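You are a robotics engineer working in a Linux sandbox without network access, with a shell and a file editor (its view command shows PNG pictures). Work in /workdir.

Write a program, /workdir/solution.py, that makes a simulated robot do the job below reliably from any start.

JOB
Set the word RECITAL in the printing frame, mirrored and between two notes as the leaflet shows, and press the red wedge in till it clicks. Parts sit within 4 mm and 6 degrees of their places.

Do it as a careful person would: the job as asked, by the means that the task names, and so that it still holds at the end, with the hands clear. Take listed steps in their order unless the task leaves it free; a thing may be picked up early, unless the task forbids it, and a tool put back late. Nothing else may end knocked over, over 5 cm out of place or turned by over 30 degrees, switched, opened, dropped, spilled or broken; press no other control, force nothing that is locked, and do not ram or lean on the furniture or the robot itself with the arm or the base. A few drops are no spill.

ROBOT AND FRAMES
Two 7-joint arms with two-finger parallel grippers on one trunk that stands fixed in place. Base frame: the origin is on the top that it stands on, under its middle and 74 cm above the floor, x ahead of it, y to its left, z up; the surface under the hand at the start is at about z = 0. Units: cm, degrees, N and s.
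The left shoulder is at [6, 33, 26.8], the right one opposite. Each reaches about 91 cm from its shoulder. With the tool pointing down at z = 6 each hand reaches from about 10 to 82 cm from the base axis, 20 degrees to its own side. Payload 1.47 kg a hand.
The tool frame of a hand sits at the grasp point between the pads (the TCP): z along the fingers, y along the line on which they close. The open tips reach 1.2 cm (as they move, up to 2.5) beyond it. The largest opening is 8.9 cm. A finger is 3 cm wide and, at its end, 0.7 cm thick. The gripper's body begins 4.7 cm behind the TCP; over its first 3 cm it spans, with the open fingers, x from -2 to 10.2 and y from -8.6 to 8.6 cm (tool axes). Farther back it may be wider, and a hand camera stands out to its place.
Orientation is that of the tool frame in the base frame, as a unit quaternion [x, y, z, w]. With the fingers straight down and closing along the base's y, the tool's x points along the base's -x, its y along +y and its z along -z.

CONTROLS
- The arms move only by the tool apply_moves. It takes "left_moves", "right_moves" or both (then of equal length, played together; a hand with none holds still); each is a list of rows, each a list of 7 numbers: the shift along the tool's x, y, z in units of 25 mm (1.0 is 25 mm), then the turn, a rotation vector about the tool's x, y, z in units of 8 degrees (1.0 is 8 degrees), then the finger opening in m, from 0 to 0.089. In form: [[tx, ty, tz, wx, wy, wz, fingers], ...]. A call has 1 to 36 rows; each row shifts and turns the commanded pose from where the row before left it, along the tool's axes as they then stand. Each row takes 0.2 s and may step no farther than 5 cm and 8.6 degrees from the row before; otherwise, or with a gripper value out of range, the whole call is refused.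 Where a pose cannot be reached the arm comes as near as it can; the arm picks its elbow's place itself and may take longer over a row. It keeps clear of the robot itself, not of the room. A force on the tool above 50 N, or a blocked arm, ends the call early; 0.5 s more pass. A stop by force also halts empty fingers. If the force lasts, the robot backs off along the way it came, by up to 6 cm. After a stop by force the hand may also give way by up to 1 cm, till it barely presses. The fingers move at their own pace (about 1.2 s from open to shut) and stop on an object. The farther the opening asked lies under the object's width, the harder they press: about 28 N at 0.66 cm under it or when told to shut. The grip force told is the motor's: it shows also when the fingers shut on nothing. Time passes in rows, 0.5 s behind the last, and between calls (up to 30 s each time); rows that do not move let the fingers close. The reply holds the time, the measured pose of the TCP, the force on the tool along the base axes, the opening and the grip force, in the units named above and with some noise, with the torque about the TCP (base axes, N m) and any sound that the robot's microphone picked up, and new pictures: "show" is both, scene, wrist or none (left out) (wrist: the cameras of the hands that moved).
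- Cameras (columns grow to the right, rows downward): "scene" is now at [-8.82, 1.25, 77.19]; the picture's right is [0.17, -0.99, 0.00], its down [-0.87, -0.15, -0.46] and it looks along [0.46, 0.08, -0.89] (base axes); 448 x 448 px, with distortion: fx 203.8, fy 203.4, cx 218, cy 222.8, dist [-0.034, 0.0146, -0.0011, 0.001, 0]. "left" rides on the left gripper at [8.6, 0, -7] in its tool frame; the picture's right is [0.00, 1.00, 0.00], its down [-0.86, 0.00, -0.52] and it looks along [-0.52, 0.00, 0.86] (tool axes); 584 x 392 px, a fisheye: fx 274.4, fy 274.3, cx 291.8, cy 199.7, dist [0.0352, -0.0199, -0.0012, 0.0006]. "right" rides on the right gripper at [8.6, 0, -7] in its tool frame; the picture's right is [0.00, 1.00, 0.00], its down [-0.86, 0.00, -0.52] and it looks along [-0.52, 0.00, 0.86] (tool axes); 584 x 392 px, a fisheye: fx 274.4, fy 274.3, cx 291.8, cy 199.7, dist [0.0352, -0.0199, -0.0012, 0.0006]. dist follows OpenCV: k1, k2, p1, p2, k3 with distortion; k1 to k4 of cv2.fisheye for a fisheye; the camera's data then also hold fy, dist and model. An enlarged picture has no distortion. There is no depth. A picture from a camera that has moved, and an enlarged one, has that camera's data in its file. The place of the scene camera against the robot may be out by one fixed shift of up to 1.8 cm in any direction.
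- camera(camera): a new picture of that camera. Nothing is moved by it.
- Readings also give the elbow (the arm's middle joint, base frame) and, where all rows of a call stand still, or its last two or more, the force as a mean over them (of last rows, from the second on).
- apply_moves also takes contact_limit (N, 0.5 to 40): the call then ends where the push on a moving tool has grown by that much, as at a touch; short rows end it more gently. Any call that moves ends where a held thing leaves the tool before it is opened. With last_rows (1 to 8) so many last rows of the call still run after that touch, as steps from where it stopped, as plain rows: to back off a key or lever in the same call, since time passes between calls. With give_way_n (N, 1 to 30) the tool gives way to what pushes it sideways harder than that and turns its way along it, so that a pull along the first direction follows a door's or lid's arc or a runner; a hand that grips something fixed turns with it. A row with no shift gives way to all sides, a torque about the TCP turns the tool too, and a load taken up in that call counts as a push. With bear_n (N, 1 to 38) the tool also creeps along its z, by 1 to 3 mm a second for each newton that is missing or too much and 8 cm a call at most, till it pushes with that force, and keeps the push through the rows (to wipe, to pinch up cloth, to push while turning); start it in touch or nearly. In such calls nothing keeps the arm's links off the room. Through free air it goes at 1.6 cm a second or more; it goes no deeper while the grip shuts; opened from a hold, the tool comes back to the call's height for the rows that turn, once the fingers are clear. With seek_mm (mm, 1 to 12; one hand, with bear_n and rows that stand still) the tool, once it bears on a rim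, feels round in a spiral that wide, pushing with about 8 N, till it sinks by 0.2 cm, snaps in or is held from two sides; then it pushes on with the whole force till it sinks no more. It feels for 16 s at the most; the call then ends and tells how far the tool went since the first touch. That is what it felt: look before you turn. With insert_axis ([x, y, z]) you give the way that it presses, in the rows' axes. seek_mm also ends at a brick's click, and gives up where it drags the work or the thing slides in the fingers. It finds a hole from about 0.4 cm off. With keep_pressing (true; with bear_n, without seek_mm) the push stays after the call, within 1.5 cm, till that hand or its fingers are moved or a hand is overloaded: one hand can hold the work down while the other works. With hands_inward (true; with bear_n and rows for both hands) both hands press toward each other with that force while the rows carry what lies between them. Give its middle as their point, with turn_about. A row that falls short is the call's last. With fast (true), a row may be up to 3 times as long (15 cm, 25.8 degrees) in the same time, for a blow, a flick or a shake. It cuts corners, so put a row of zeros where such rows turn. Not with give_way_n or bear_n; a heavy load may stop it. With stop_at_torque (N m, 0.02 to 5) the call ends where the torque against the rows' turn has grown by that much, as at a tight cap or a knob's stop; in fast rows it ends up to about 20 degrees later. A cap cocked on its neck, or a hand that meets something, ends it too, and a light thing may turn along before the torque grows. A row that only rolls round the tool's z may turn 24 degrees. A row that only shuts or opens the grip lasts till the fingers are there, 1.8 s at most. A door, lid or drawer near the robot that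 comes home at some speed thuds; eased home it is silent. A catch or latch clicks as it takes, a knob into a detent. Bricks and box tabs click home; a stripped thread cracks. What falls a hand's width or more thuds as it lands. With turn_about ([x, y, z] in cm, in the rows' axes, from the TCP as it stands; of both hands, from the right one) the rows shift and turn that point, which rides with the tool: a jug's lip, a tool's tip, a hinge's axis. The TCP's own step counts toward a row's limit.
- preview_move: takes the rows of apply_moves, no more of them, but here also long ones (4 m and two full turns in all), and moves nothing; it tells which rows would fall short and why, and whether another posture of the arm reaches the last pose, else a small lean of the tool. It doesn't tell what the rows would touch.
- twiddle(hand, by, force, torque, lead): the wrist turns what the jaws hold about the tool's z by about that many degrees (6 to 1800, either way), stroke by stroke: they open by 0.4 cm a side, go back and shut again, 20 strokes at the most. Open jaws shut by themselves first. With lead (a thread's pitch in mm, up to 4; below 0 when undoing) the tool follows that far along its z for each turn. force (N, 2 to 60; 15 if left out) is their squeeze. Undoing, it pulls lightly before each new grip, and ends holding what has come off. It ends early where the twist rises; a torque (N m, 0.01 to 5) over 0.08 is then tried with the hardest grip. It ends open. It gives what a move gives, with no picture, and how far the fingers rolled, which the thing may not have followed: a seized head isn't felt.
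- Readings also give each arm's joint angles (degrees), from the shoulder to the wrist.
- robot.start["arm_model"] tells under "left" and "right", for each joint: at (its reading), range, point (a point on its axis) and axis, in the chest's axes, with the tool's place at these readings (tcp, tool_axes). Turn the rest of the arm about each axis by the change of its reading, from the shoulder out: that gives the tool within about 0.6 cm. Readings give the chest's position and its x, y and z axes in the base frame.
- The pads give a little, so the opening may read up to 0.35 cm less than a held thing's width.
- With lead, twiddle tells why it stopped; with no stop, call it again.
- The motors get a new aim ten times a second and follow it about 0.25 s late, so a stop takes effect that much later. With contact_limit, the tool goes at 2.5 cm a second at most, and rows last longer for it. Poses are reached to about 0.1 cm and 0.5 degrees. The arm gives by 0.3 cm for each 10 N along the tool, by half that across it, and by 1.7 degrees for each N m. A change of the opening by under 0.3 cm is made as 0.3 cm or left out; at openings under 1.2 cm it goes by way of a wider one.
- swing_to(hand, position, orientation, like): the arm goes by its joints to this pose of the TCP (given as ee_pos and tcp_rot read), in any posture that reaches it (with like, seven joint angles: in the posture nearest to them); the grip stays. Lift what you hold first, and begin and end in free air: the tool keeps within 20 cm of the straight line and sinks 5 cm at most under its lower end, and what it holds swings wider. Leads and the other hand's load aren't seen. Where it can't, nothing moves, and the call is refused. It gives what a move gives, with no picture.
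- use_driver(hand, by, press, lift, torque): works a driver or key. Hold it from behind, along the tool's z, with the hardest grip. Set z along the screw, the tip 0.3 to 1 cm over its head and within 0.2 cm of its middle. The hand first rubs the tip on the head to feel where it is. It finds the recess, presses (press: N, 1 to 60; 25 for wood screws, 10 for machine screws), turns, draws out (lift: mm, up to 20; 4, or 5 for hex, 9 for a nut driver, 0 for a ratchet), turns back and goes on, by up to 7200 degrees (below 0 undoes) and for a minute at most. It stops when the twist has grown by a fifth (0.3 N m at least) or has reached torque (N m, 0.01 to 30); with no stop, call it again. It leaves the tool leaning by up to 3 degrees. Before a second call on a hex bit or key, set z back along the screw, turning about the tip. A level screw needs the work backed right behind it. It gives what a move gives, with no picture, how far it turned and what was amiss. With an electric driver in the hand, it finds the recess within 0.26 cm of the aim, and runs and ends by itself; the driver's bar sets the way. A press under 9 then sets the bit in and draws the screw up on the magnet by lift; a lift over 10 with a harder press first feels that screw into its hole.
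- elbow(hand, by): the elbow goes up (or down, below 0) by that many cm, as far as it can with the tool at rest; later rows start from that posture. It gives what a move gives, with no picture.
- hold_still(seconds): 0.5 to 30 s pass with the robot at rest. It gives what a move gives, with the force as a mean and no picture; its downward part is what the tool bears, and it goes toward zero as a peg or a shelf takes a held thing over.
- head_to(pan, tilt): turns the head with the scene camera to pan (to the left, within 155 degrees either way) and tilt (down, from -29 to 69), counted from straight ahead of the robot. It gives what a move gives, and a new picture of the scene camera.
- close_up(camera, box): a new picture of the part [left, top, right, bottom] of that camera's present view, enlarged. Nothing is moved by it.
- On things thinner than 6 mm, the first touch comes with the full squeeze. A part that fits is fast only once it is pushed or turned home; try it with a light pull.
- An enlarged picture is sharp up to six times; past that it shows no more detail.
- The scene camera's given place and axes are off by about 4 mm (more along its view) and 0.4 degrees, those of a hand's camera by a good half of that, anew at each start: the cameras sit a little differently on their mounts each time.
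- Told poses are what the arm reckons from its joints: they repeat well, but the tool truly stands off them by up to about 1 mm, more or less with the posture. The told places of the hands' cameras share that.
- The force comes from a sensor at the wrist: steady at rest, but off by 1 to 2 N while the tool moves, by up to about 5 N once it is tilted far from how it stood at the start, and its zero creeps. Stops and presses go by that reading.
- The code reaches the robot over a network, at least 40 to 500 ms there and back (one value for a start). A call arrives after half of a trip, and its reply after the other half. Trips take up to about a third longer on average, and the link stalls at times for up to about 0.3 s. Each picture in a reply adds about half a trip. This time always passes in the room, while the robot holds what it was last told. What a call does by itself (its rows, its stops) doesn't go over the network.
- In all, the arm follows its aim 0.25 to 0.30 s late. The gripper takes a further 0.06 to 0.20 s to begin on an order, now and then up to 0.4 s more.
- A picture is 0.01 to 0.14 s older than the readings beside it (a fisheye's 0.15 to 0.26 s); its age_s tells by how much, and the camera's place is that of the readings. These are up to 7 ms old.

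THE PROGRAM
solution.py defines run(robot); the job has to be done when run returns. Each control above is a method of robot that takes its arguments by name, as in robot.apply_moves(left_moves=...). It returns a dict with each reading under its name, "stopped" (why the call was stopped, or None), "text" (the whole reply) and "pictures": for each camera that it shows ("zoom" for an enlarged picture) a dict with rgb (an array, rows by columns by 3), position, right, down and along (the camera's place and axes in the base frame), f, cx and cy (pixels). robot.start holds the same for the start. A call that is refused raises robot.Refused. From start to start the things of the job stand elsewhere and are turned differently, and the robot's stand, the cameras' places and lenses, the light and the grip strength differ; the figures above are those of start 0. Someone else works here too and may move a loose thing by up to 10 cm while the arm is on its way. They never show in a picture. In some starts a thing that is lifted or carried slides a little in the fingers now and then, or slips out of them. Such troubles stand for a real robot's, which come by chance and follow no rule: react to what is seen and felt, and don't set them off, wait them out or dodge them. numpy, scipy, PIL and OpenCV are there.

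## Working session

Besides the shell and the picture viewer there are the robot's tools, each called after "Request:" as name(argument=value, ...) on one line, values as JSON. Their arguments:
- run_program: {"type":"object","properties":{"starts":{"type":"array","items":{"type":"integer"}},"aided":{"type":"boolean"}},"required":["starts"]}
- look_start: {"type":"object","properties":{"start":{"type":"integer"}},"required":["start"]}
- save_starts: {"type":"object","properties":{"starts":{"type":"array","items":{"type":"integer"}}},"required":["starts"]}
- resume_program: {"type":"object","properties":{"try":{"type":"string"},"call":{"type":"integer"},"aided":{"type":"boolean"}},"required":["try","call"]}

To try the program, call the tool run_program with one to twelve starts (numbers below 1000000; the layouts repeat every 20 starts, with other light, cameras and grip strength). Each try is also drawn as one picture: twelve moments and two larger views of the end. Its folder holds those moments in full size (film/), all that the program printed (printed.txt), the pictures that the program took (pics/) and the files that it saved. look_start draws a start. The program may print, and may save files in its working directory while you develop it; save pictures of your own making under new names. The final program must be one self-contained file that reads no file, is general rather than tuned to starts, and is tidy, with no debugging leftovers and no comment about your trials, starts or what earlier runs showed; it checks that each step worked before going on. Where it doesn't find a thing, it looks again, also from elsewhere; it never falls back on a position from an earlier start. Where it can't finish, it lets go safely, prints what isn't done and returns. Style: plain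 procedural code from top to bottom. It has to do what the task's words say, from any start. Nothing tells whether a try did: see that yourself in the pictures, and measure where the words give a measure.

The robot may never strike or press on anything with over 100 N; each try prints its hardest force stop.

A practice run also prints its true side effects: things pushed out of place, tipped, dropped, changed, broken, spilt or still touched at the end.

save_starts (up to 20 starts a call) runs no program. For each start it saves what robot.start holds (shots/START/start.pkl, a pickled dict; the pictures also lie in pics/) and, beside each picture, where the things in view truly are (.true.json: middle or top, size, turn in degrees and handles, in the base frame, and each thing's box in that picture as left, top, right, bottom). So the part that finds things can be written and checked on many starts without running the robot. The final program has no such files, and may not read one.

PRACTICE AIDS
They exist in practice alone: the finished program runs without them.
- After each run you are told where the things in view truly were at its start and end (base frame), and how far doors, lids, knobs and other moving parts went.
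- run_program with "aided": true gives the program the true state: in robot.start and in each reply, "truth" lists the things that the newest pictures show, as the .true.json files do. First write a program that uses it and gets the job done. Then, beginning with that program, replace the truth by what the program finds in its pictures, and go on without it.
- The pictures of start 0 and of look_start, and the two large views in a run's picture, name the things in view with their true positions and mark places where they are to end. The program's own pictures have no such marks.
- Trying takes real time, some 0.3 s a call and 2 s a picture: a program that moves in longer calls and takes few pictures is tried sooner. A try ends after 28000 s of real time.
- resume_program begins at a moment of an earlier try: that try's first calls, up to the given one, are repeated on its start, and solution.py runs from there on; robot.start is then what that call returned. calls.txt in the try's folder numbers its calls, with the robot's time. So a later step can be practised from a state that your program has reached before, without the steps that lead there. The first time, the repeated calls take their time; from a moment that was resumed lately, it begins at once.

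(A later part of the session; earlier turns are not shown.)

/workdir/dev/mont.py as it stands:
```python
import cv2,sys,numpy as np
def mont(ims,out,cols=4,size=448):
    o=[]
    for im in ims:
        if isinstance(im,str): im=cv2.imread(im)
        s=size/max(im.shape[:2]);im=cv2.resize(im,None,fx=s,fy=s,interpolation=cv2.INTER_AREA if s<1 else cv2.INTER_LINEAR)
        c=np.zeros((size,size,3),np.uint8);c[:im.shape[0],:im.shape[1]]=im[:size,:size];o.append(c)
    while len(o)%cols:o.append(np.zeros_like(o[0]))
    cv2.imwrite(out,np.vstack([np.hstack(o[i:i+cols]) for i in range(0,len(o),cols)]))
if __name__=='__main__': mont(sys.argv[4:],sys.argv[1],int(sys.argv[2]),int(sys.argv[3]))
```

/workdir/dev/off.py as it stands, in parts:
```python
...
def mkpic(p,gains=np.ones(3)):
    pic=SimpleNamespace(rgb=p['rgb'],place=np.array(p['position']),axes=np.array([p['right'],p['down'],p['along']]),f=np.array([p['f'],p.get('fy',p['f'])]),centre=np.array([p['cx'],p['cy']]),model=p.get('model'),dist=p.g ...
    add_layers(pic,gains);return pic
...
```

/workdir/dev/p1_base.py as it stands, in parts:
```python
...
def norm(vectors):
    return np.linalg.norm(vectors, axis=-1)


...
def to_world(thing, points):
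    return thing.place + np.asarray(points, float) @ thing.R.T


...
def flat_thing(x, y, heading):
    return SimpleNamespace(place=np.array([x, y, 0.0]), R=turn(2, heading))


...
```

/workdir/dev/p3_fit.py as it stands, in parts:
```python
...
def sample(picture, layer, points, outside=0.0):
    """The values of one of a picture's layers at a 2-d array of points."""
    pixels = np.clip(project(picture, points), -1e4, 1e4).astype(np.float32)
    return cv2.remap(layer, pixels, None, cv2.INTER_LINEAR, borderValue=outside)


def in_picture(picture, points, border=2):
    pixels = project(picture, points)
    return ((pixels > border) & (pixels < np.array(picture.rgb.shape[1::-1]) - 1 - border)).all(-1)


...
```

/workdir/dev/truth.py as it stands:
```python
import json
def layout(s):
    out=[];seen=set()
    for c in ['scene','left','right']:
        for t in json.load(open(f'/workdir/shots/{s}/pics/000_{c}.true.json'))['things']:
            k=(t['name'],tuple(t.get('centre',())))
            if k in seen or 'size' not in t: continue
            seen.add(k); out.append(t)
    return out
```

```bash
cd /workdir; cat dev/p3_fit.py; cat dev/off.py; cat dev/kin0.py; cat dev/xlib.py
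```

```text
# ---------------------------------------------------------------- pictures

def project(picture, points):
    """The pixels at which points show."""
    v = (points - picture.place) @ picture.axes.T
    k = picture.dist
    if picture.model == 'fisheye':
        radius = norm(v[..., :2])[..., None] + 1e-9
        a = np.arctan2(radius, v[..., 2:])
        xy = v[..., :2] / radius * a * (1 + k[0] * a ** 2 + k[1] * a ** 4 + k[2] * a ** 6 + k[3] * a ** 8)
    else:
        xy = v[..., :2] / np.maximum(v[..., 2:], 1e-3)
        if picture.model == 'radial':
            r2 = np.minimum((xy ** 2).sum(-1, keepdims=True), 3)
            xy = xy * (1 + k[0] * r2 + k[1] * r2 ** 2)
    return xy * picture.f + picture.centre


def sample(picture, layer, points, outside=0.0):
    """The values of one of a picture's layers at a 2-d array of points."""
    pixels = np.clip(project(picture, points), -1e4, 1e4).astype(np.float32)
    return cv2.remap(layer, pixels, None, cv2.INTER_LINEAR, borderValue=outside)


def in_picture(picture, points, border=2):
    pixels = project(picture, points)
    return ((pixels > border) & (pixels < np.array(picture.rgb.shape[1::-1]) - 1 - border)).all(-1)


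def white_balance(rgb):
    """Gains that make the table grey."""
    pixels = rgb.reshape(-1, 3).astype(np.float32)
    light = pixels.mean(1)
    pale = (np.ptp(pixels, axis=1) < 0.25 * light) & (light > np.median(light)) & (pixels.max(1) < 250)
    colour = np.median(pixels[pale], axis=0) if pale.sum() > 500 else np.ones(3, np.float32)
    return colour.mean() / colour


def add_layers(picture, gains):
    """Tells for each pixel, from 0 to 1, how much it looks like wood, the wedge or the frame."""
    r, g, b = cv2.split(cv2.GaussianBlur((picture.rgb * gains).astype(np.float32), (0, 0), 0.7))
    warmth = (r - b) / (r + b + 30)
    warm = np.clip((warmth - 0.07) / 0.08, 0, 1)
    reddish = np.clip((0.24 - (g - b) / (abs(r - b) + 4)) / 0.1, 0, 1) * np.clip((r - g - 12) / 10, 0, 1)
    picture.wood = warm * (1 - reddish)
    picture.red = np.clip((warmth - 0.1) / 0.1, 0, 1) * reddish
    picture.blue = np.clip((-warmth - 0.11) / 0.08, 0, 1)
    picture.light = r


# ---------------------------------------------------------------- fitting a part's model to a picture

def window(picture, place, scale, width):
    """A small pinhole view from the picture's camera, centred on place, with scale pixels to the cm."""
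    along = unit(place - picture.place)
    right = unit(np.cross(picture.axes[1], along))
    size = 2 * int(scale * width / 2)
    view = SimpleNamespace(place=picture.place, axes=np.array([right, np.cross(along, right), along]), model=None,
                           dist=None, f=scale * norm(place - picture.place), centre=(size - 1) / 2, size=size,
                           scale=scale)
    steps = (np.arange(size) - view.centre) / scale
    view.points = place + steps[None, :, None] * view.axes[0] + steps[:, None, None] * view.axes[1]
    return view


def paint(canvas, view, kind, place, R, body=255, face=0):
    """Draws a part: its body and the flanks of its glyph in one shade, the glyph's face in another."""
    def pixels(points):
        return np.rint(project(view, place + points @ R.T) * 16).astype(np.int32)

    hull = cv2.convexHull(pixels(ROUNDED[kind]))
    tops = [pixels(line) for line in FACE[kind]]
    for line, top in zip(FACE[kind], tops):
        foot = pixels(line - RELIEF * UP)
        for flank in np.stack([top, np.roll(top, 1, 0), np.roll(foot, 1, 0), foot], 1):
            cv2.fillConvexPoly(canvas, flank, body, shift=4)
    cv2.fillConvexPoly(canvas, hull, body, shift=4)
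    if tops and (view.place - place) @ R[:, 2] > SIZE[kind][2] / 2 + RELIEF:
        cv2.fillPoly(canvas, tops, face, shift=4)
    return canvas


def blank(view):
    return np.zeros((view.size, view.size), np.uint8)


def soften(image, sigma):
    """Halves an image and blurs it by sigma pixels of the half."""
    half = cv2.resize(image, None, fx=0.5, fy=0.5, interpolation=cv2.INTER_AREA).astype(np.float32)
    return cv2.GaussianBlur(half, (0, 0), sigma)


def evidence(picture, place, red, others, scale, width=7.2):
    """A window with the colour seen in it, the other parts behind place, and which pixels count."""
    view = window(picture, place, scale, width)
    view.seen = sample(picture, picture.red if red else picture.wood, view.points)
    view.behind = blank(view)
    covered = blank(view)
    for other in sorted(others, key=lambda part: -norm(part.place - view.place)):
        offset = view.axes @ (other.place - place)
        if norm(offset[:2]) > width:
            continue
        if other.place[2] > place[2] - 1 and offset[2] < 0:
            paint(covered, view, other.kind, other.place, other.R, 1, 1)
        else:
            paint(view.behind, view, other.kind, other.place, other.R, 255 * ((other.kind == 'wedge') == red))
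    view.counts = (in_picture(picture, view.points) & (covered == 0)).astype(np.float32)
    return view


def refine(view, part, sigma, rounds, height_weight=0.0):
    """Moves and turns a part until its drawing matches the view. Notes the area left unmatched as its error."""
    blur = sigma * view.scale / 2
    seen = soften(view.seen, blur)
    weight = soften(view.counts, blur) * 2 / view.scale
    middle = part.place[2] - lowest(part.kind, part.R)
    steps = sigma * np.array([0.7, 0.7, 0.4 * norm(part.place - view.place), 0.6, 0.6, 0.5])

    def moved(pose, change):
        return pose[0] + change[:3] @ view.axes, spin(change[3:] @ view.axes) @ pose[1]

    def residual(pose):
        drawn = soften(paint(view.behind.copy(), view, part.kind, *pose), blur) / 255
        afloat = pose[0][2] - lowest(part.kind, pose[1]) - middle
        return np.append((drawn - seen) * weight, height_weight * afloat)

    pose = part.place, part.R
    now = residual(pose)
    for _ in range(rounds):
        slopes = np.array([residual(moved(pose, step)) - residual(moved(pose, -step)) for step in np.diag(steps)]) / 2
        normal = slopes @ slopes.T
        change = -np.linalg.solve(normal + (1e-3 * np.trace(normal) / 6 + 1e-9) * np.eye(6), slopes @ now)
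        trials = [moved(pose, np.clip(change * gain, -5, 5) * steps) for gain in (0.5, 1.0, 2.0)]
        results = [residual(trial) for trial in trials]
        best = int(np.argmin([result @ result for result in results]))
        gained = now @ now - results[best] @ results[best]
        if gained > 0:
            pose, now = trials[best], results[best]
        if gained < 0.004 * (now @ now):
            break
    part.place, part.R = pose
    part.error = now @ now
    shape = paint(blank(view), view, part.kind, *pose, 255, 255)
    near = soften(shape, 0.1 * view.scale / 2) > 10
    part.misfit = (now[:-1][near.ravel()] ** 2).sum() / max((shape > 0).sum() / view.scale ** 2, 0.1)
    part.in_view = view.counts[shape > 0].mean() if shape.any() else 0.0
    return part


def first_guesses(picture, place, red, others):
    """Tries every kind of part, resting every way, around place; gives the likeliest."""
    view = evidence(picture, place, red, others, 16, 9.0)
    seen = soften(view.seen * view.counts * (view.behind == 0), 0.7)
    small = window(picture, place, 16, 5.5)
    guesses = []
    for kind in ['wedge'] if red else WIDTH:
        for rest in RESTS:
            scores = []
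            for R in turn(2, np.arange(0, 360, 15)) @ rest:
                drawn = soften(paint(blank(small), small, kind, place, R), 0.7) / 255
                match = cv2.matchTemplate(seen, drawn, cv2.TM_CCORR)
                _, peak, _, at = cv2.minMaxLoc(match)
                scores.append((2 * peak - (drawn ** 2).sum(), R, (np.array(at) - (len(match) - 1) / 2) / 8))
            for i, (score, R, shift) in enumerate(scores):
                if score >= max(scores[i - 1][0], scores[(i + 1) % len(scores)][0]):
                    ray = place + shift @ view.axes[:2] - view.place
                    height = lowest(kind, R) + max(BOARD_TOP / 2, place[2] - 1.6)
                    guesses.append((score, make_part(kind, view.place + ray * (height - view.place[2]) / ray[2], R)))
    return [part for _, part in sorted(guesses, key=lambda guess: -guess[0])[:14]]


def same_pose(a, b, degrees):
    """Whether two orientations of a part agree. The I and the wedge look the same when turned round."""
    halves = (0, 180) if a.kind in ('I', 'wedge') else (0,)
    return a.kind == b.kind and min(norm(turn_between(a.R @ turn(2, half), b.R)) for half in halves) < degrees


def settle(part, eye):
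    """Slides a part along the line of sight onto the surface that it rests on."""
    if lean_of(part.R) < 4:
        part.R = levelled(part.R)
    foot = part.place[2] - lowest(part.kind, part.R)
    level = min((0.0, BOARD_TOP, FRAME_TOP), key=lambda z: abs(z - foot))
    ray = part.place - eye
    if abs(level - foot) < 0.35 or foot < 0:
        part.place = part.place + ray * (level - foot) / ray[2]


def recognise(picture, place, red, others):
    """The part that shows near place, or None."""
    guesses = first_guesses(picture, place, red, others)
    distance = norm(place - picture.place)
    centre = guesses[0].place
    coarse = evidence(picture, centre, red, others, 24)
    guesses = sorted([refine(coarse, part, 0.13, 7, 0.5) for part in guesses], key=lambda part: part.error)
    distinct = [part for i, part in enumerate(guesses) if not any(same_pose(part, g, 25) for g in guesses[:i])]
    fine = evidence(picture, guesses[0].place, red, others, 64, 6.4)
    finalists = sorted([refine(fine, part, 0.05, 8, (distance / 50) ** 2) for part in distinct[:4]],
                       key=lambda part: part.error)
    best = finalists[0]
    if best.misfit > 0.12 or best.in_view < 0.6:
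        return None
    rivals = [part.error for part in finalists[1:] if not same_pose(part, best, 25)]
    best.lead = min(rivals, default=9.0) - best.error
    best.sure = best.misfit < 0.06 and best.lead > (0.02 if red else 0.25)
    best.distance = distance
    settle(best, picture.place)
    return best

import sys,pickle,time,numpy as np,cv2
sys.path.insert(0,'/workdir/dev')
from truth import layout
import glob
for f in sorted(glob.glob('/workdir/dev/p[0-9]_*.py')): exec(compile(open(f).read(),f,'exec'))
np.set_printoptions(linewidth=200,suppress=True,precision=2)
def mkpic(p,gains=np.ones(3)):
    pic=SimpleNamespace(rgb=p['rgb'],place=np.array(p['position']),axes=np.array([p['right'],p['down'],p['along']]),f=np.array([p['f'],p.get('fy',p['f'])]),centre=np.array([p['cx'],p['cy']]),model=p.get('model'),dist=p.get('dist'))
    add_layers(pic,gains);return pic
def overlay(pic,part,w=6.4,layer=False):
    v=window(pic,part.place,50,w)
    im=sample(pic,pic.rgb,v.points).copy()
    if layer: im=np.dstack([sample(pic,pic.red if part.kind=='wedge' else pic.wood,v.points)*200]*3).astype(np.uint8)
    m=paint(blank(v),v,part.kind,part.place,part.R)
    cs,_=cv2.findContours(m,cv2.RETR_LIST,cv2.CHAIN_APPROX_NONE);cv2.drawContours(im,cs,-1,(0,255,0),1)
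    cv2.putText(im,'%s %.3f %.2f'%(part.kind,part.misfit,getattr(part,'lead',0)),(3,16),0,0.55,(255,255,0),2)
    return im[:,:,::-1]
from mont import mont
SIDE={'left':1,'right':-1}
LOW=np.array([-175,-116,-175,-3,-175,-95,-175.]);HIGH=np.array([175,118,175,181,175,178,175.])
UPPER=np.array([5.25,0,29.3]);FORE=np.array([-7.75,0,34.25]);REACH=np.array([-7.6,0,24.7])
def turn(axis,deg):
    a=np.radians(np.asarray(deg,float));c,s=np.cos(a),np.sin(a)
    i,j=(axis+1)%3,(axis+2)%3
    R=np.zeros(a.shape+(3,3));R[...,axis,axis]=1;R[...,i,i]=c;R[...,j,j]=c;R[...,j,i]=s;R[...,i,j]=-s
    return R
def signs(h): return np.array([-SIDE[h],1]*3+[-SIDE[h]])
def shoulder(h): return np.array([6,33*SIDE[h],26.8])
def fk(h,q):
    q=np.asarray(q,float)*signs(h)
    R3=turn(2,q[...,0])@turn(1,q[...,1])@turn(2,q[...,2]);R4=R3@turn(1,q[...,3]);R6=R4@turn(2,q[...,4])@turn(1,q[...,5])
    e=shoulder(h)+R3@UPPER;w=e+R4@FORE
    return w+R6@REACH,R6@turn(2,q[...,6]+180),e,w
def wrap(a): return (a+180)%360-180
def ik(h,p,R,q7=np.arange(-172,172.1,2.)):
    R6=R@turn(2,180-q7);d=p-R6@REACH-shoulder(h)
    l1,l2=np.linalg.norm(UPPER),np.linalg.norm(FORE)
    with np.errstate(invalid='ignore'):
        q4=np.degrees(np.arccos(((d**2).sum(1)-l1**2-l2**2)/(2*l1*l2))+np.arctan2(UPPER[0],UPPER[2])-np.arctan2(FORE[0],FORE[2]))
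        d4=turn(1,-q4)@UPPER+FORE;d6=np.einsum('nij,ni->nj',R6,d)
        half=np.arccos(d4[:,2]/np.hypot(d6[:,0],d6[:,2]))
    out=[]
    for b in (1,-1):
        q6=np.degrees(b*half-np.arctan2(d6[:,0],d6[:,2]))
        v=np.einsum('nij,nj->ni',turn(1,q6),d6)
        q5=np.degrees(np.arctan2(0,d4[:,0])-np.arctan2(v[:,1],v[:,0]))
        R3=R6@turn(1,-q6)@turn(2,-q5)@turn(1,-q4)
        for s in (1,-1):
            q1,q2,q3=np.degrees([np.arctan2(s*R3[:,1,2],s*R3[:,0,2]),s*np.arccos(np.clip(R3[:,2,2],-1,1)),np.arctan2(s*R3[:,2,1],-s*R3[:,2,0])])
            out.append(np.column_stack([q1,q2,q3,q4,wrap(q5),wrap(q6),q7]))
    q=np.vstack(out)*signs(h)
    return q[((q>LOW+3)&(q<HIGH-3)).all(1)]
import numpy as np, cv2, pickle
from scipy.spatial.transform import Rotation as Rot
S={}
def pose(h):
    r=S['r']; return np.array(r[h+'_ee_pos'],float), Rot.from_quat(r[h+'_tcp_rot']).as_matrix()
def down(yaw,tilt=0):
    # yaw: heading of tool x ; tilt>0 lifts the camera side
    c,s=np.cos(np.radians(yaw)),np.sin(np.radians(yaw))
    R=np.array([[c,s,0],[s,-c,0],[0,0,-1.]])
    return R@Rot.from_euler('y',tilt,degrees=True).as_matrix()
def rows_to(p,R,p1,R1,g,step=3.5,ang=8):
    rv=Rot.from_matrix(R.T@R1).as_rotvec()
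    n=int(max(1,np.ceil(np.linalg.norm(p1-p)/step),np.ceil(np.degrees(np.linalg.norm(rv))/ang)))
    out=[];d=(p1-p)/n;dR=Rot.from_rotvec(rv/n).as_matrix()
    for i in range(n):
        out.append([float(v) for v in list(R.T@d/2.5)+list(np.degrees(rv/n)/8)+[g/100]]);R=R@dR
    return out
def go(h,p1,R1,g=8.9,step=3.5,ang=8,still=0,**kw):
    p,R=pose(h)
    rows=rows_to(p,R,np.array(p1,float),R1,g,step,ang)+[[0,0,0,0,0,0,g/100]]*still
    while rows:
        S['r']=S['robot'].apply_moves(**{h+'_moves':rows[:36]},**kw);rows=rows[36:]
    p,R=pose(h)
    print(h,'go',np.round(p1,2),'err',np.round(p-p1,2),np.round(np.degrees(Rot.from_matrix(R.T@R1).as_rotvec()),2),S['r']['stopped'],S['r'][h+'_joint angles'],S['r'][h+'_wrist_force'],S['r'][h+'_grip_width'])
    return S['r']
def fish(h,P):
    c=S['robot'].start['pictures'][h];p,R=pose(h)
    q=R.T@(np.array(P)-p)-np.array([8.6,0,-7])
    v=np.array([q[1],q@[-0.857,0,-0.516],q@[-0.516,0,0.857]])
    th=np.arctan2(np.hypot(v[0],v[1]),v[2]);k=c['dist']
    td=th*(1+k[0]*th**2+k[1]*th**4+k[2]*th**6+k[3]*th**8)
    u=v[:2]/max(1e-9,np.hypot(v[0],v[1]))*td
    return np.array([c['cx']+c['f']*u[0],c['cy']+c['fy']*u[1]]),np.linalg.norm(v)
def zoom(h,P,rad,tag=''):
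    u,d=fish(h,P);w=274*rad/d
    box=[int(max(0,u[0]-w)),int(max(0,u[1]-w)),int(min(584,u[0]+w)),int(min(392,u[1]+w))]
    r=S['robot'].close_up(camera=h,box=box);z=r['pictures']['zoom']
    print('zoom',tag,box,z['rgb'].shape,z['f'],z['cx'],z['cy'],z['along'])
    S.setdefault('log',[]).append(dict(tag=tag,hand=h,pic=z,pose=pose(h),truth=r.get('truth')))
    return z
def look(h,P,yaw,tilt=0,dist=15,rad=3,tag='',g=8.9):
    R=down(yaw,tilt);cam=np.array(P)-dist*R@np.array([-0.516,0,0.857])
    go(h,cam-R@np.array([8.6,0,-7]),R,g,still=2)
    return zoom(h,P,rad,tag)
def dump(): pickle.dump(S['log'],open('log.pkl','wb'))
def init(robot): S.clear();S['robot']=robot;S['r']=robot.start;S['log']=[]
def thing(n,i=0): return [t for t in S['robot'].start['truth'] if n in t['name']][i]
```

```bash
cd /workdir; cat dev/truth.py dev/mont.py; python3 -c "
import sys;sys.path.insert(0,'dev')
from truth import layout
import json
for t in layout(0): print(t)
import pickle
s=pickle.load(open('shots/0/start.pkl','rb'))
for k,v in s.items():
    if k in('pictures',): 
        for c,p in v.items(): print(c,{a:(b if a!='rgb' else b.shape) for a,b in p.items()})
    elif k not in ('arm_model','truth'): print(k,v)
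"; ls runs/007_start2 runs/007_start2/pics; cat runs/007_start2/printed.txt | head -60
```

```text
import json
def layout(s):
    out=[];seen=set()
    for c in ['scene','left','right']:
        for t in json.load(open(f'/workdir/shots/{s}/pics/000_{c}.true.json'))['things']:
            k=(t['name'],tuple(t.get('centre',())))
            if k in seen or 'size' not in t: continue
            seen.add(k); out.append(t)
    return out
import cv2,sys,numpy as np
def mont(ims,out,cols=4,size=448):
    o=[]
    for im in ims:
        if isinstance(im,str): im=cv2.imread(im)
        s=size/max(im.shape[:2]);im=cv2.resize(im,None,fx=s,fy=s,interpolation=cv2.INTER_AREA if s<1 else cv2.INTER_LINEAR)
        c=np.zeros((size,size,3),np.uint8);c[:im.shape[0],:im.shape[1]]=im[:size,:size];o.append(c)
    while len(o)%cols:o.append(np.zeros_like(o[0]))
    cv2.imwrite(out,np.vstack([np.hstack(o[i:i+cols]) for i in range(0,len(o),cols)]))
if __name__=='__main__': mont(sys.argv[4:],sys.argv[1],int(sys.argv[2]),int(sys.argv[3]))
{'name': 'printing frame', 'centre': [22.4, 5.3, 0.8], 'size': [23.1, 6.9, 1.6], 'yaw': -110.0, 'tilt': 0, 'foot_top_z': [0.0, 1.6], 'box': [194, 222, 253, 264]}
{'name': 'music note block', 'centre': [36.5, 28.7, 1.8], 'size': [1.7, 3.4, 2.3], 'yaw': 112.0, 'tilt': 0, 'foot_top_z': [0.6, 2.9], 'box': [173, 199, 179, 209]}
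{'name': 'letter l block', 'centre': [18.5, -11.8, 1.8], 'size': [2.0, 3.4, 2.3], 'yaw': 85.0, 'tilt': 0, 'foot_top_z': [0.6, 2.9], 'box': [262, 253, 269, 264]}
{'name': 'letter a block', 'centre': [37.9, 22.9, 1.8], 'size': [2.8, 3.4, 2.3], 'yaw': -45.0, 'tilt': 0, 'foot_top_z': [0.6, 2.9], 'box': [184, 198, 194, 209]}
{'name': 'letter t block', 'centre': [19.8, 36.3, 1.8], 'size': [2.6, 3.4, 2.3], 'yaw': -158.0, 'tilt': 0, 'foot_top_z': [0.6, 2.9], 'box': [141, 230, 152, 240]}
{'name': 'letter i block', 'centre': [38.3, 37.4, 1.8], 'size': [1.2, 3.4, 2.3], 'yaw': 124.0, 'tilt': 0, 'foot_top_z': [0.6, 2.9], 'box': [155, 193, 161, 202]}
{'name': 'letter c block', 'centre': [40.0, -18.3, 1.7], 'size': [2.3, 3.4, 2.3], 'yaw': 78.0, 'tilt': 17, 'foot_top_z': [0.0, 3.3], 'box': [280, 209, 289, 218]}
{'name': 'letter e block', 'centre': [20.0, -20.8, 1.8], 'size': [2.2, 3.4, 2.3], 'yaw': 111.0, 'tilt': 0, 'foot_top_z': [0.6, 2.9], 'box': [285, 253, 294, 264]}
{'name': 'letter r block', 'centre': [21.9, 24.4, 1.8], 'size': [2.4, 3.4, 2.3], 'yaw': -119.0, 'tilt': 0, 'foot_top_z': [0.6, 2.9], 'box': [171, 229, 182, 240]}
{'name': 'music note block', 'centre': [28.7, -16.3, 1.8], 'size': [1.7, 3.4, 2.3], 'yaw': 73.0, 'tilt': 0, 'foot_top_z': [0.6, 2.9], 'box': [275, 230, 283, 241]}
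{'name': 'red locking wedge', 'centre': [26.9, -23.8, 1.4], 'size': [1.6, 3.2, 3.4], 'yaw': 180.0, 'tilt': 90, 'foot_top_z': [0.6, 2.2], 'box': [293, 238, 302, 248]}
{'name': 'type setting leaflet', 'centre': [54.9, -4.9, 13.3], 'size': [42.0, 19.3, 26.5], 'yaw': -91.0, 'tilt': 0, 'foot_top_z': [0.0, 26.5], 'box': [208, 120, 313, 208]}
{'name': 'letter f block', 'centre': [28.3, 26.0, 1.8], 'size': [1.8, 3.4, 2.3], 'yaw': -97.0, 'tilt': 0, 'foot_top_z': [0.6, 2.9], 'box': [173, 216, 180, 226]}
{'name': 'second type board', 'centre': [28.5, -20.5, 0.3], 'size': [19.0, 22.0, 0.6], 'yaw': -90.0, 'tilt': 0, 'foot_top_z': [0.0, 0.6], 'box': [263, 213, 313, 270]}
{'name': 'first type board', 'centre': [28.8, 30.0, 0.3], 'size': [19.0, 22.0, 0.6], 'yaw': -97.0, 'tilt': 0, 'foot_top_z': [0.0, 0.6], 'box': [137, 194, 198, 249]}
{'name': 'blue paint bottle', 'centre': [63.0, 33.1, 7.8], 'size': [5.2, 5.2, 15.6], 'yaw': -68.0, 'tilt': 0, 'foot_top_z': [0.0, 15.6], 'box': [173, 146, 187, 164]}
stopped None
text clock: 0.0
left_ee_pos: [39.27, 24.47, 29.29]
left_tcp_rot: [0.0, 1.0, 0.0, 0.0]
left_wrist_force: [0.0, 0.0, 0.0]
left_ft_torque: [0.0, 0.0, 0.0]
left_grip_width: 8.89
left_finger_force: 0.0
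left_joint angles: [35.8, -27.9, -17.4, 131.3, -8.3, 75.7, -157.6]
left_elbow: [-0.58, 39.71, 55.01]
right_ee_pos: [43.1, -16.95, 27.07]
right_tcp_rot: [0.001, 1.0, 0.0, 0.001]
right_wrist_force: [0.0, 0.0, 0.0]
right_ft_torque: [0.0, 0.0, 0.0]
right_grip_width: 8.89
right_finger_force: 0.0
right_joint angles: [82.6, -23.8, -51.0, 123.8, -19.3, 72.7, -140.0]
right_elbow: [8.91, -42.3, 54.89]
chest position: [0.03, 0.01, 26.8]
chest axes: [[1.0, -0.0004, 0.0], [0.0004, 1.0, 0.0], [0.0, 0.0, 1.0]]
head pan, tilt: [9.9, 62.3]
clock 0.0
left_ee_pos [39.27, 24.47, 29.29]
left_tcp_rot [0.0, 1.0, 0.0, 0.0]
left_wrist_force [0.0, 0.0, 0.0]
left_ft_torque [0.0, 0.0, 0.0]
left_grip_width 8.89
left_finger_force 0.0
left_joint angles [35.8, -27.9, -17.4, 131.3, -8.3, 75.7, -157.6]
left_elbow [-0.58, 39.71, 55.01]
right_ee_pos [43.1, -16.95, 27.07]
right_tcp_rot [0.001, 1.0, 0.0, 0.001]
right_wrist_force [0.0, 0.0, 0.0]
right_ft_torque [0.0, 0.0, 0.0]
right_grip_width 8.89
right_finger_force 0.0
right_joint angles [82.6, -23.8, -51.0, 123.8, -19.3, 72.7, -140.0]
right_elbow [8.91, -42.3, 54.89]
chest position [0.03, 0.01, 26.8]
chest axes [[1.0, -0.0004, 0.0], [0.0004, 1.0, 0.0], [0.0, 0.0, 1.0]]
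head pan, tilt [9.9, 62.3]
scene {'position': array([-8.82,  1.25, 77.19]), 'right': array([ 0.1715, -0.9852,  0.    ]), 'down': array([-0.8724, -0.1518, -0.4647]), 'along': array([ 0.4578,  0.0797, -0.8855]), 'f': 203.8, 'cx': 218.0, 'cy': 222.8, 'fy': 203.4, 'dist': array([-0.034 ,  0.0146, -0.0011,  0.001 ,  0.    ]), 'model': 'radial', 'age_s': 0.042, 'rgb': (448, 448, 3)}
right {'position': array([ 34.51, -16.92,  34.12]), 'right': array([ 2.0e-04,  1.0e+00, -1.2e-03]), 'down': array([8.559e-01, 4.000e-04, 5.172e-01]), 'along': array([ 0.5172, -0.0011, -0.8559]), 'f': 274.4, 'cx': 291.8, 'cy': 199.7, 'fy': 274.3, 'dist': array([ 0.0352, -0.0199, -0.0012,  0.0006]), 'model': 'fisheye', 'age_s': 0.18, 'rgb': (392, 584, 3)}
left {'position': array([30.72, 24.6 , 36.43]), 'right': array([ 2.e-04,  1.e+00, -6.e-04]), 'down': array([8.566e-01, 3.000e-04, 5.160e-01]), 'along': array([ 5.160e-01, -6.000e-04, -8.566e-01]), 'f': 274.4, 'cx': 291.8, 'cy': 199.7, 'fy': 274.3, 'dist': array([ 0.0352, -0.0199, -0.0012,  0.0006]), 'model': 'fisheye', 'age_s': 0.236, 'rgb': (392, 584, 3)}
runs/007_start2:
calls.txt
film
film.png
log.pkl
pics
printed.txt
solution.py

runs/007_start2/pics:
000_left.json
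000_left.png
000_right.json
000_right.png
000_scene.json
000_scene.png
009_scene.json
009_scene.png
010_left.json
010_left.png
011_right.json
011_right.png
017_zoom.json
017_zoom.png
019_zoom.json
019_zoom.png
035_scene.json
035_scene.png
045_scene.json
045_scene.png
left go [43.88  6.05 38.  ] err [-0.06 -0.03 -0.02] [0. 0. 0.] None [28.9, -1.8, 6.4, 94.1, 0.2, 87.7, -144.8] [0.1, 0.7, -0.3] 8.88
  sw dt 2.3 [37. 23. 42.] [ 1. -0. -1.  0. -0. -0.  0.] None
  sw dt 2.3 [23. 33. 44.] [ 0. -0.  0.  0. -0.  0.  0.] None
right go [ 41.13 -26.12  38.  ] err [-0.05  0.06  0.04] [0.   0.11 0.  ] None [87.3, -43.7, -47.4, 111.7, -31.1, 99.5, -136.5] [-0.1, 0.2, -0.2] 8.88
  sw dt 2.3 [ 31. -34.  43.] [ 1. -0. -0.  0. -0.  0.  0.] None
  sw dt 2.2 [ 23. -33.  44.] [ 0. -0. -0.  0.  0. -0.  0.] None
to [34, 8, 14] [ 33. -11.   9. 144.   2.  47.  40.]
  sw dt 3.2 [34.  8. 14.] [-1.  0.  2.  0.  0. -0. -0.] None
left go [34  8 14] err [-0.01 -0.01  0.04] [ 0.    0.11 -0.34] None [31.5, -10.9, 10.2, 144.0, 2.7, 46.8, 39.3] [-0.3, 0.3, -0.2] 4.56
to [34, -20, 26] [ 33. -44. -26. 153.  18.  62.  94.]
  sw dt 1.8 [ 31. -27.  35.] [-0.  0.  0. -0.  0.  0. -0.] None
  sw dt 1.8 [ 34. -20.  26.] [-3.  1.  2. -0.  2.  1. -2.] None
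zoom side [180, 185, 360, 365] (584, 584, 3) 748.3 367.7 42.0 [-0.0002  0.9115 -0.4113]
to [34, 8, 14] [ 33. -11.   9. 144.   2.  47. -50.]
  sw dt 2.8 [34.  8. 14.] [ 1.  0. -1.  0. -0. -0.  0.] None
zoom front [202, 185, 382, 365] (584, 584, 3) 758.3 291.1 44.5 [-0.0003  0.9116 -0.4113]
  sw dt 2.7 [23. 33. 44.] [ 0.  0. -0.  0.  0.  0.  0.] None
to [32, -30, 14] [  3. -37.   4. 164.   3.  53.   4.]
  sw dt 2.6 [ 32. -30.  14.] [-0.  0.  0.  0. -0. -0.  0.] None
to [18.3, -39.6, 11] [ 13. -30. -28. 163. 161. -45. 130.]
  sw dt 1.9 [ 45. -31.  21.] [-1.  0.  1. -0.  1.  1. -1.] None
  sw dt 1.9 [ 39. -47.  17.] [-1. -0.  0.  0. -1.  1.  1.] None
REFUSED it found no way there; nothing moved [ 13. -30. -28. 163. 161. -45. 130.] [ 18. -40.  11.]
to [18.3, -39.6, 11] [ 13. -30. -28. 163. 161. -45. -50.]
  sw dt 1.9 [ 32. -48.  14.] [ 0. -0. -0.  0. -0.  0. -0.] None
  sw dt 1.8 [ 25. -45.  11.] [ 1. -0. -0.  0. -1. -0.  1.] None
REFUSED it found no way there; nothing moved [ 13. -30. -28. 163. 161. -45. -50.] [ 18. -40.  11.]
to [22, -33.4, 11] [  53.  -29.  -39.  160.  155.  -46. -144.]
  sw dt 1.9 [ 25. -41.  11.] [ 1. -0. -1.  0. -1. -0.  1.] None
  sw dt 1.8 [ 24. -37.  11.] [ 2. -1. -1.  0. -1. -1.  1.] None
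  sw dt 1.8 [ 22. -33.  11.] [ 2. -1. -1.  0. -1. -1.  2.] None
every row is in reach
right go [ 22.  -33.4   6. ] err [ 0.01 -0.03  0.03] [0.11 0.   0.  ] None [60.9, -19.4, -49.4, 162.7, 152.6, -33.3, -143.4] [0.0, 0.0, 0.0] 4.61
right go [ 22.  -33.4  11. ] err [-0.04 -0.03 -0.01] [-0.11  0.11  0.  ] None [56.7, -30.7, -41.7, 160.4, 152.6, -47.0, -141.2] [0.0, -0.1, -0.6] 4.61
to [25, -5, 11] [ 31.  14.  29. 122. 170. -46. 146.]
  sw dt 2.0 [ 26. -31.  14.] [-0. -0.  0.  0. -0.  0.  0.] None
  sw dt 2.0 [ 29. -27.  15.] [-1.  0.  1. -0.  1.  0. -1.] None
  sw dt 2.0 [ 30. -20.  14.] [ 1.  0. -1. -0. -0. -0.  0.] None
  sw dt 2.0 [ 29. -13.  13.] [-1.  0.  2. -0. -1. -0.  1.] None
  sw dt 2.0 [25. -5. 11.] [ 1.  0. -1. -0.  0. -0. -0.] None
every row is in reach
right go [25 -5  6] err [-0.05  0.07 -0.02] [ 0.1  -0.24  0.14] None [34.5, 19.8, 26.2, 124.3, 166.2, -38.3, 150.0] [0.0, -0.1, -0.1] 4.61
right go [25 -5 11] err [ 0.   -0.06  0.  ] [ 0.24  0.1  -0.34] None [31.5, 14.1, 28.4, 122.2, 170.4, -45.7, 146.2] [0.2, -0.2, -0.7] 4.61
```

View /workdir/start0/pics/000_scene.png

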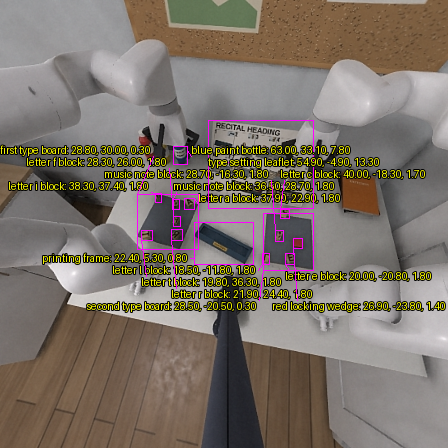

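```bash
cd /workdir; cat > /tmp/t1.py <<'E'
exec(open('/workdir/dev/off.py').read())
ims=[]
for s in range(20):
    L=layout(s); lf=[t for t in L if 'leaflet' in t['name']][0]
    fr=[t for t in L if 'frame' in t['name']][0]
    bs=[(t['centre'][:2],t['yaw']) for t in L if 'board' in t['name']]
    print(s,lf['centre'],lf['yaw'],fr['centre'][:2],fr['yaw'],bs)
    st=pickle.load(open(f'/workdir/shots/{s}/start.pkl','rb'))
    th=flat_thing(*lf['centre'][:2],lf['yaw'])
    best=None
    for c in ('left','right'):
        p=mkpic(st['pictures'][c])
        u=np.arange(-24,24,0.1);z=np.arange(16,-2,-0.1)
        P=np.stack(np.broadcast_arrays(u[None,:],(-9.65+z*np.tan(np.radians(20)))[:,None],z[:,None]),-1)
        P=to_world(th,P)
        sc=in_picture(p,P).mean()/norm(p.place-th.place)**0.3
        if best is None or sc>best[0]: best=(sc,sample(p,p.rgb,P))
    im=best[1][:,:,::-1].copy()
    for uu in range(-20,21,5): cv2.line(im,(int((uu+24)*10),160),(int((uu+24)*10),170),(0,0,255),1)
    for zz in range(0,16,2): cv2.line(im,(0,160-zz*10),(10,160-zz*10),(0,0,255),1)
    ims.append(im)
cv2.imwrite('/workdir/v/z.png',np.vstack([np.hstack(ims[i:i+3]) for i in range(0,18,3)]))
E
python3 /tmp/t1.py
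```

```text
0 [54.9, -4.9, 13.3] -91.0 [22.4, 5.3] -110.0 [([28.5, -20.5], -90.0), ([28.8, 30.0], -97.0)]
1 [52.6, -21.8, 13.3] -87.0 [16.5, -8.5] -82.0 [([23.9, -34.9], -94.0)]
2 [60.2, -8.2, 13.3] -102.0 [30.8, -2.7] 179.0 [([33.5, -30.5], -90.0), ([33.5, 20.5], -90.0)]
3 [63.1, -6.9, 13.3] -88.0 [25.1, -4.1] 24.0 [([34.1, -31.7], -83.0), ([34.6, 19.6], -95.0)]
4 [61.1, -17.4, 13.3] -82.0 [28.8, -8.3] -144.0 [([33.8, -37.5], -86.0), ([33.3, 14.6], -92.0)]
5 [54.6, -11.9, 13.3] -90.0 [21.0, -4.3] 56.0 []
6 [59.1, -16.6, 13.3] -92.0 [23.9, -5.1] 95.0 [([31.0, -32.4], -83.0), ([29.3, 22.9], -74.0)]
7 [62.3, -12.8, 13.3] -94.0 [25.7, -8.8] -1.0 [([35.5, -30.6], -82.0), ([38.2, 23.6], -109.0)]
8 [57.4, 21.5, 13.3] -87.0 [26.0, 19.0] -88.0 [([28.5, -5.5], -90.0), ([28.5, 45.5], -90.0)]
9 [60.9, -8.1, 13.3] -91.0 [32.4, -5.1] -159.0 [([33.4, -31.7], -75.0), ([34.0, 19.6], -94.0)]
10 [61.1, -8.6, 13.3] -90.0 [27.9, -6.3] 149.0 [([33.1, -28.2], -87.0), ([33.5, 20.5], -90.0)]
11 [59.4, -4.6, 13.3] -93.0 [27.2, -3.5] 55.0 [([33.5, 20.8], -87.0), ([34.4, -27.2], -87.0)]
12 [54.8, -16.4, 13.3] -87.0 [20.3, -8.9] 125.0 [([28.1, -35.2], -93.0), ([28.5, 15.5], -90.0)]
13 [62.0, -7.7, 13.3] -96.0 [25.1, -3.1] -30.0 [([33.0, -24.1], -86.0), ([36.0, 26.7], -89.0)]
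14 [59.3, -9.4, 13.3] -88.0 [20.2, -6.5] -134.0 [([29.6, -30.9], -84.0)]
15 [60.0, 5.0, 13.3] -93.0 [31.6, 3.5] -106.0 [([33.5, -20.5], -90.0), ([33.5, 30.5], -90.0)]
16 [58.0, -6.8, 13.3] -86.0 [21.0, -4.5] -54.0 [([28.3, -30.0], -92.0), ([29.4, 20.8], -83.0)]
17 [60.7, -11.6, 13.3] -99.0 [25.3, -3.3] -8.0 [([34.0, -27.9], -94.0), ([33.5, 20.5], -90.0)]
18 [54.4, -0.5, 13.3] -86.0 [23.1, 0.3] 128.0 [([29.8, -26.2], -88.0), ([28.9, 25.0], -95.0)]
19 [54.3, 14.0, 13.3] -83.0 [22.7, 15.0] -168.0 [([28.5, -5.5], -90.0), ([28.5, 45.5], -90.0)]
```

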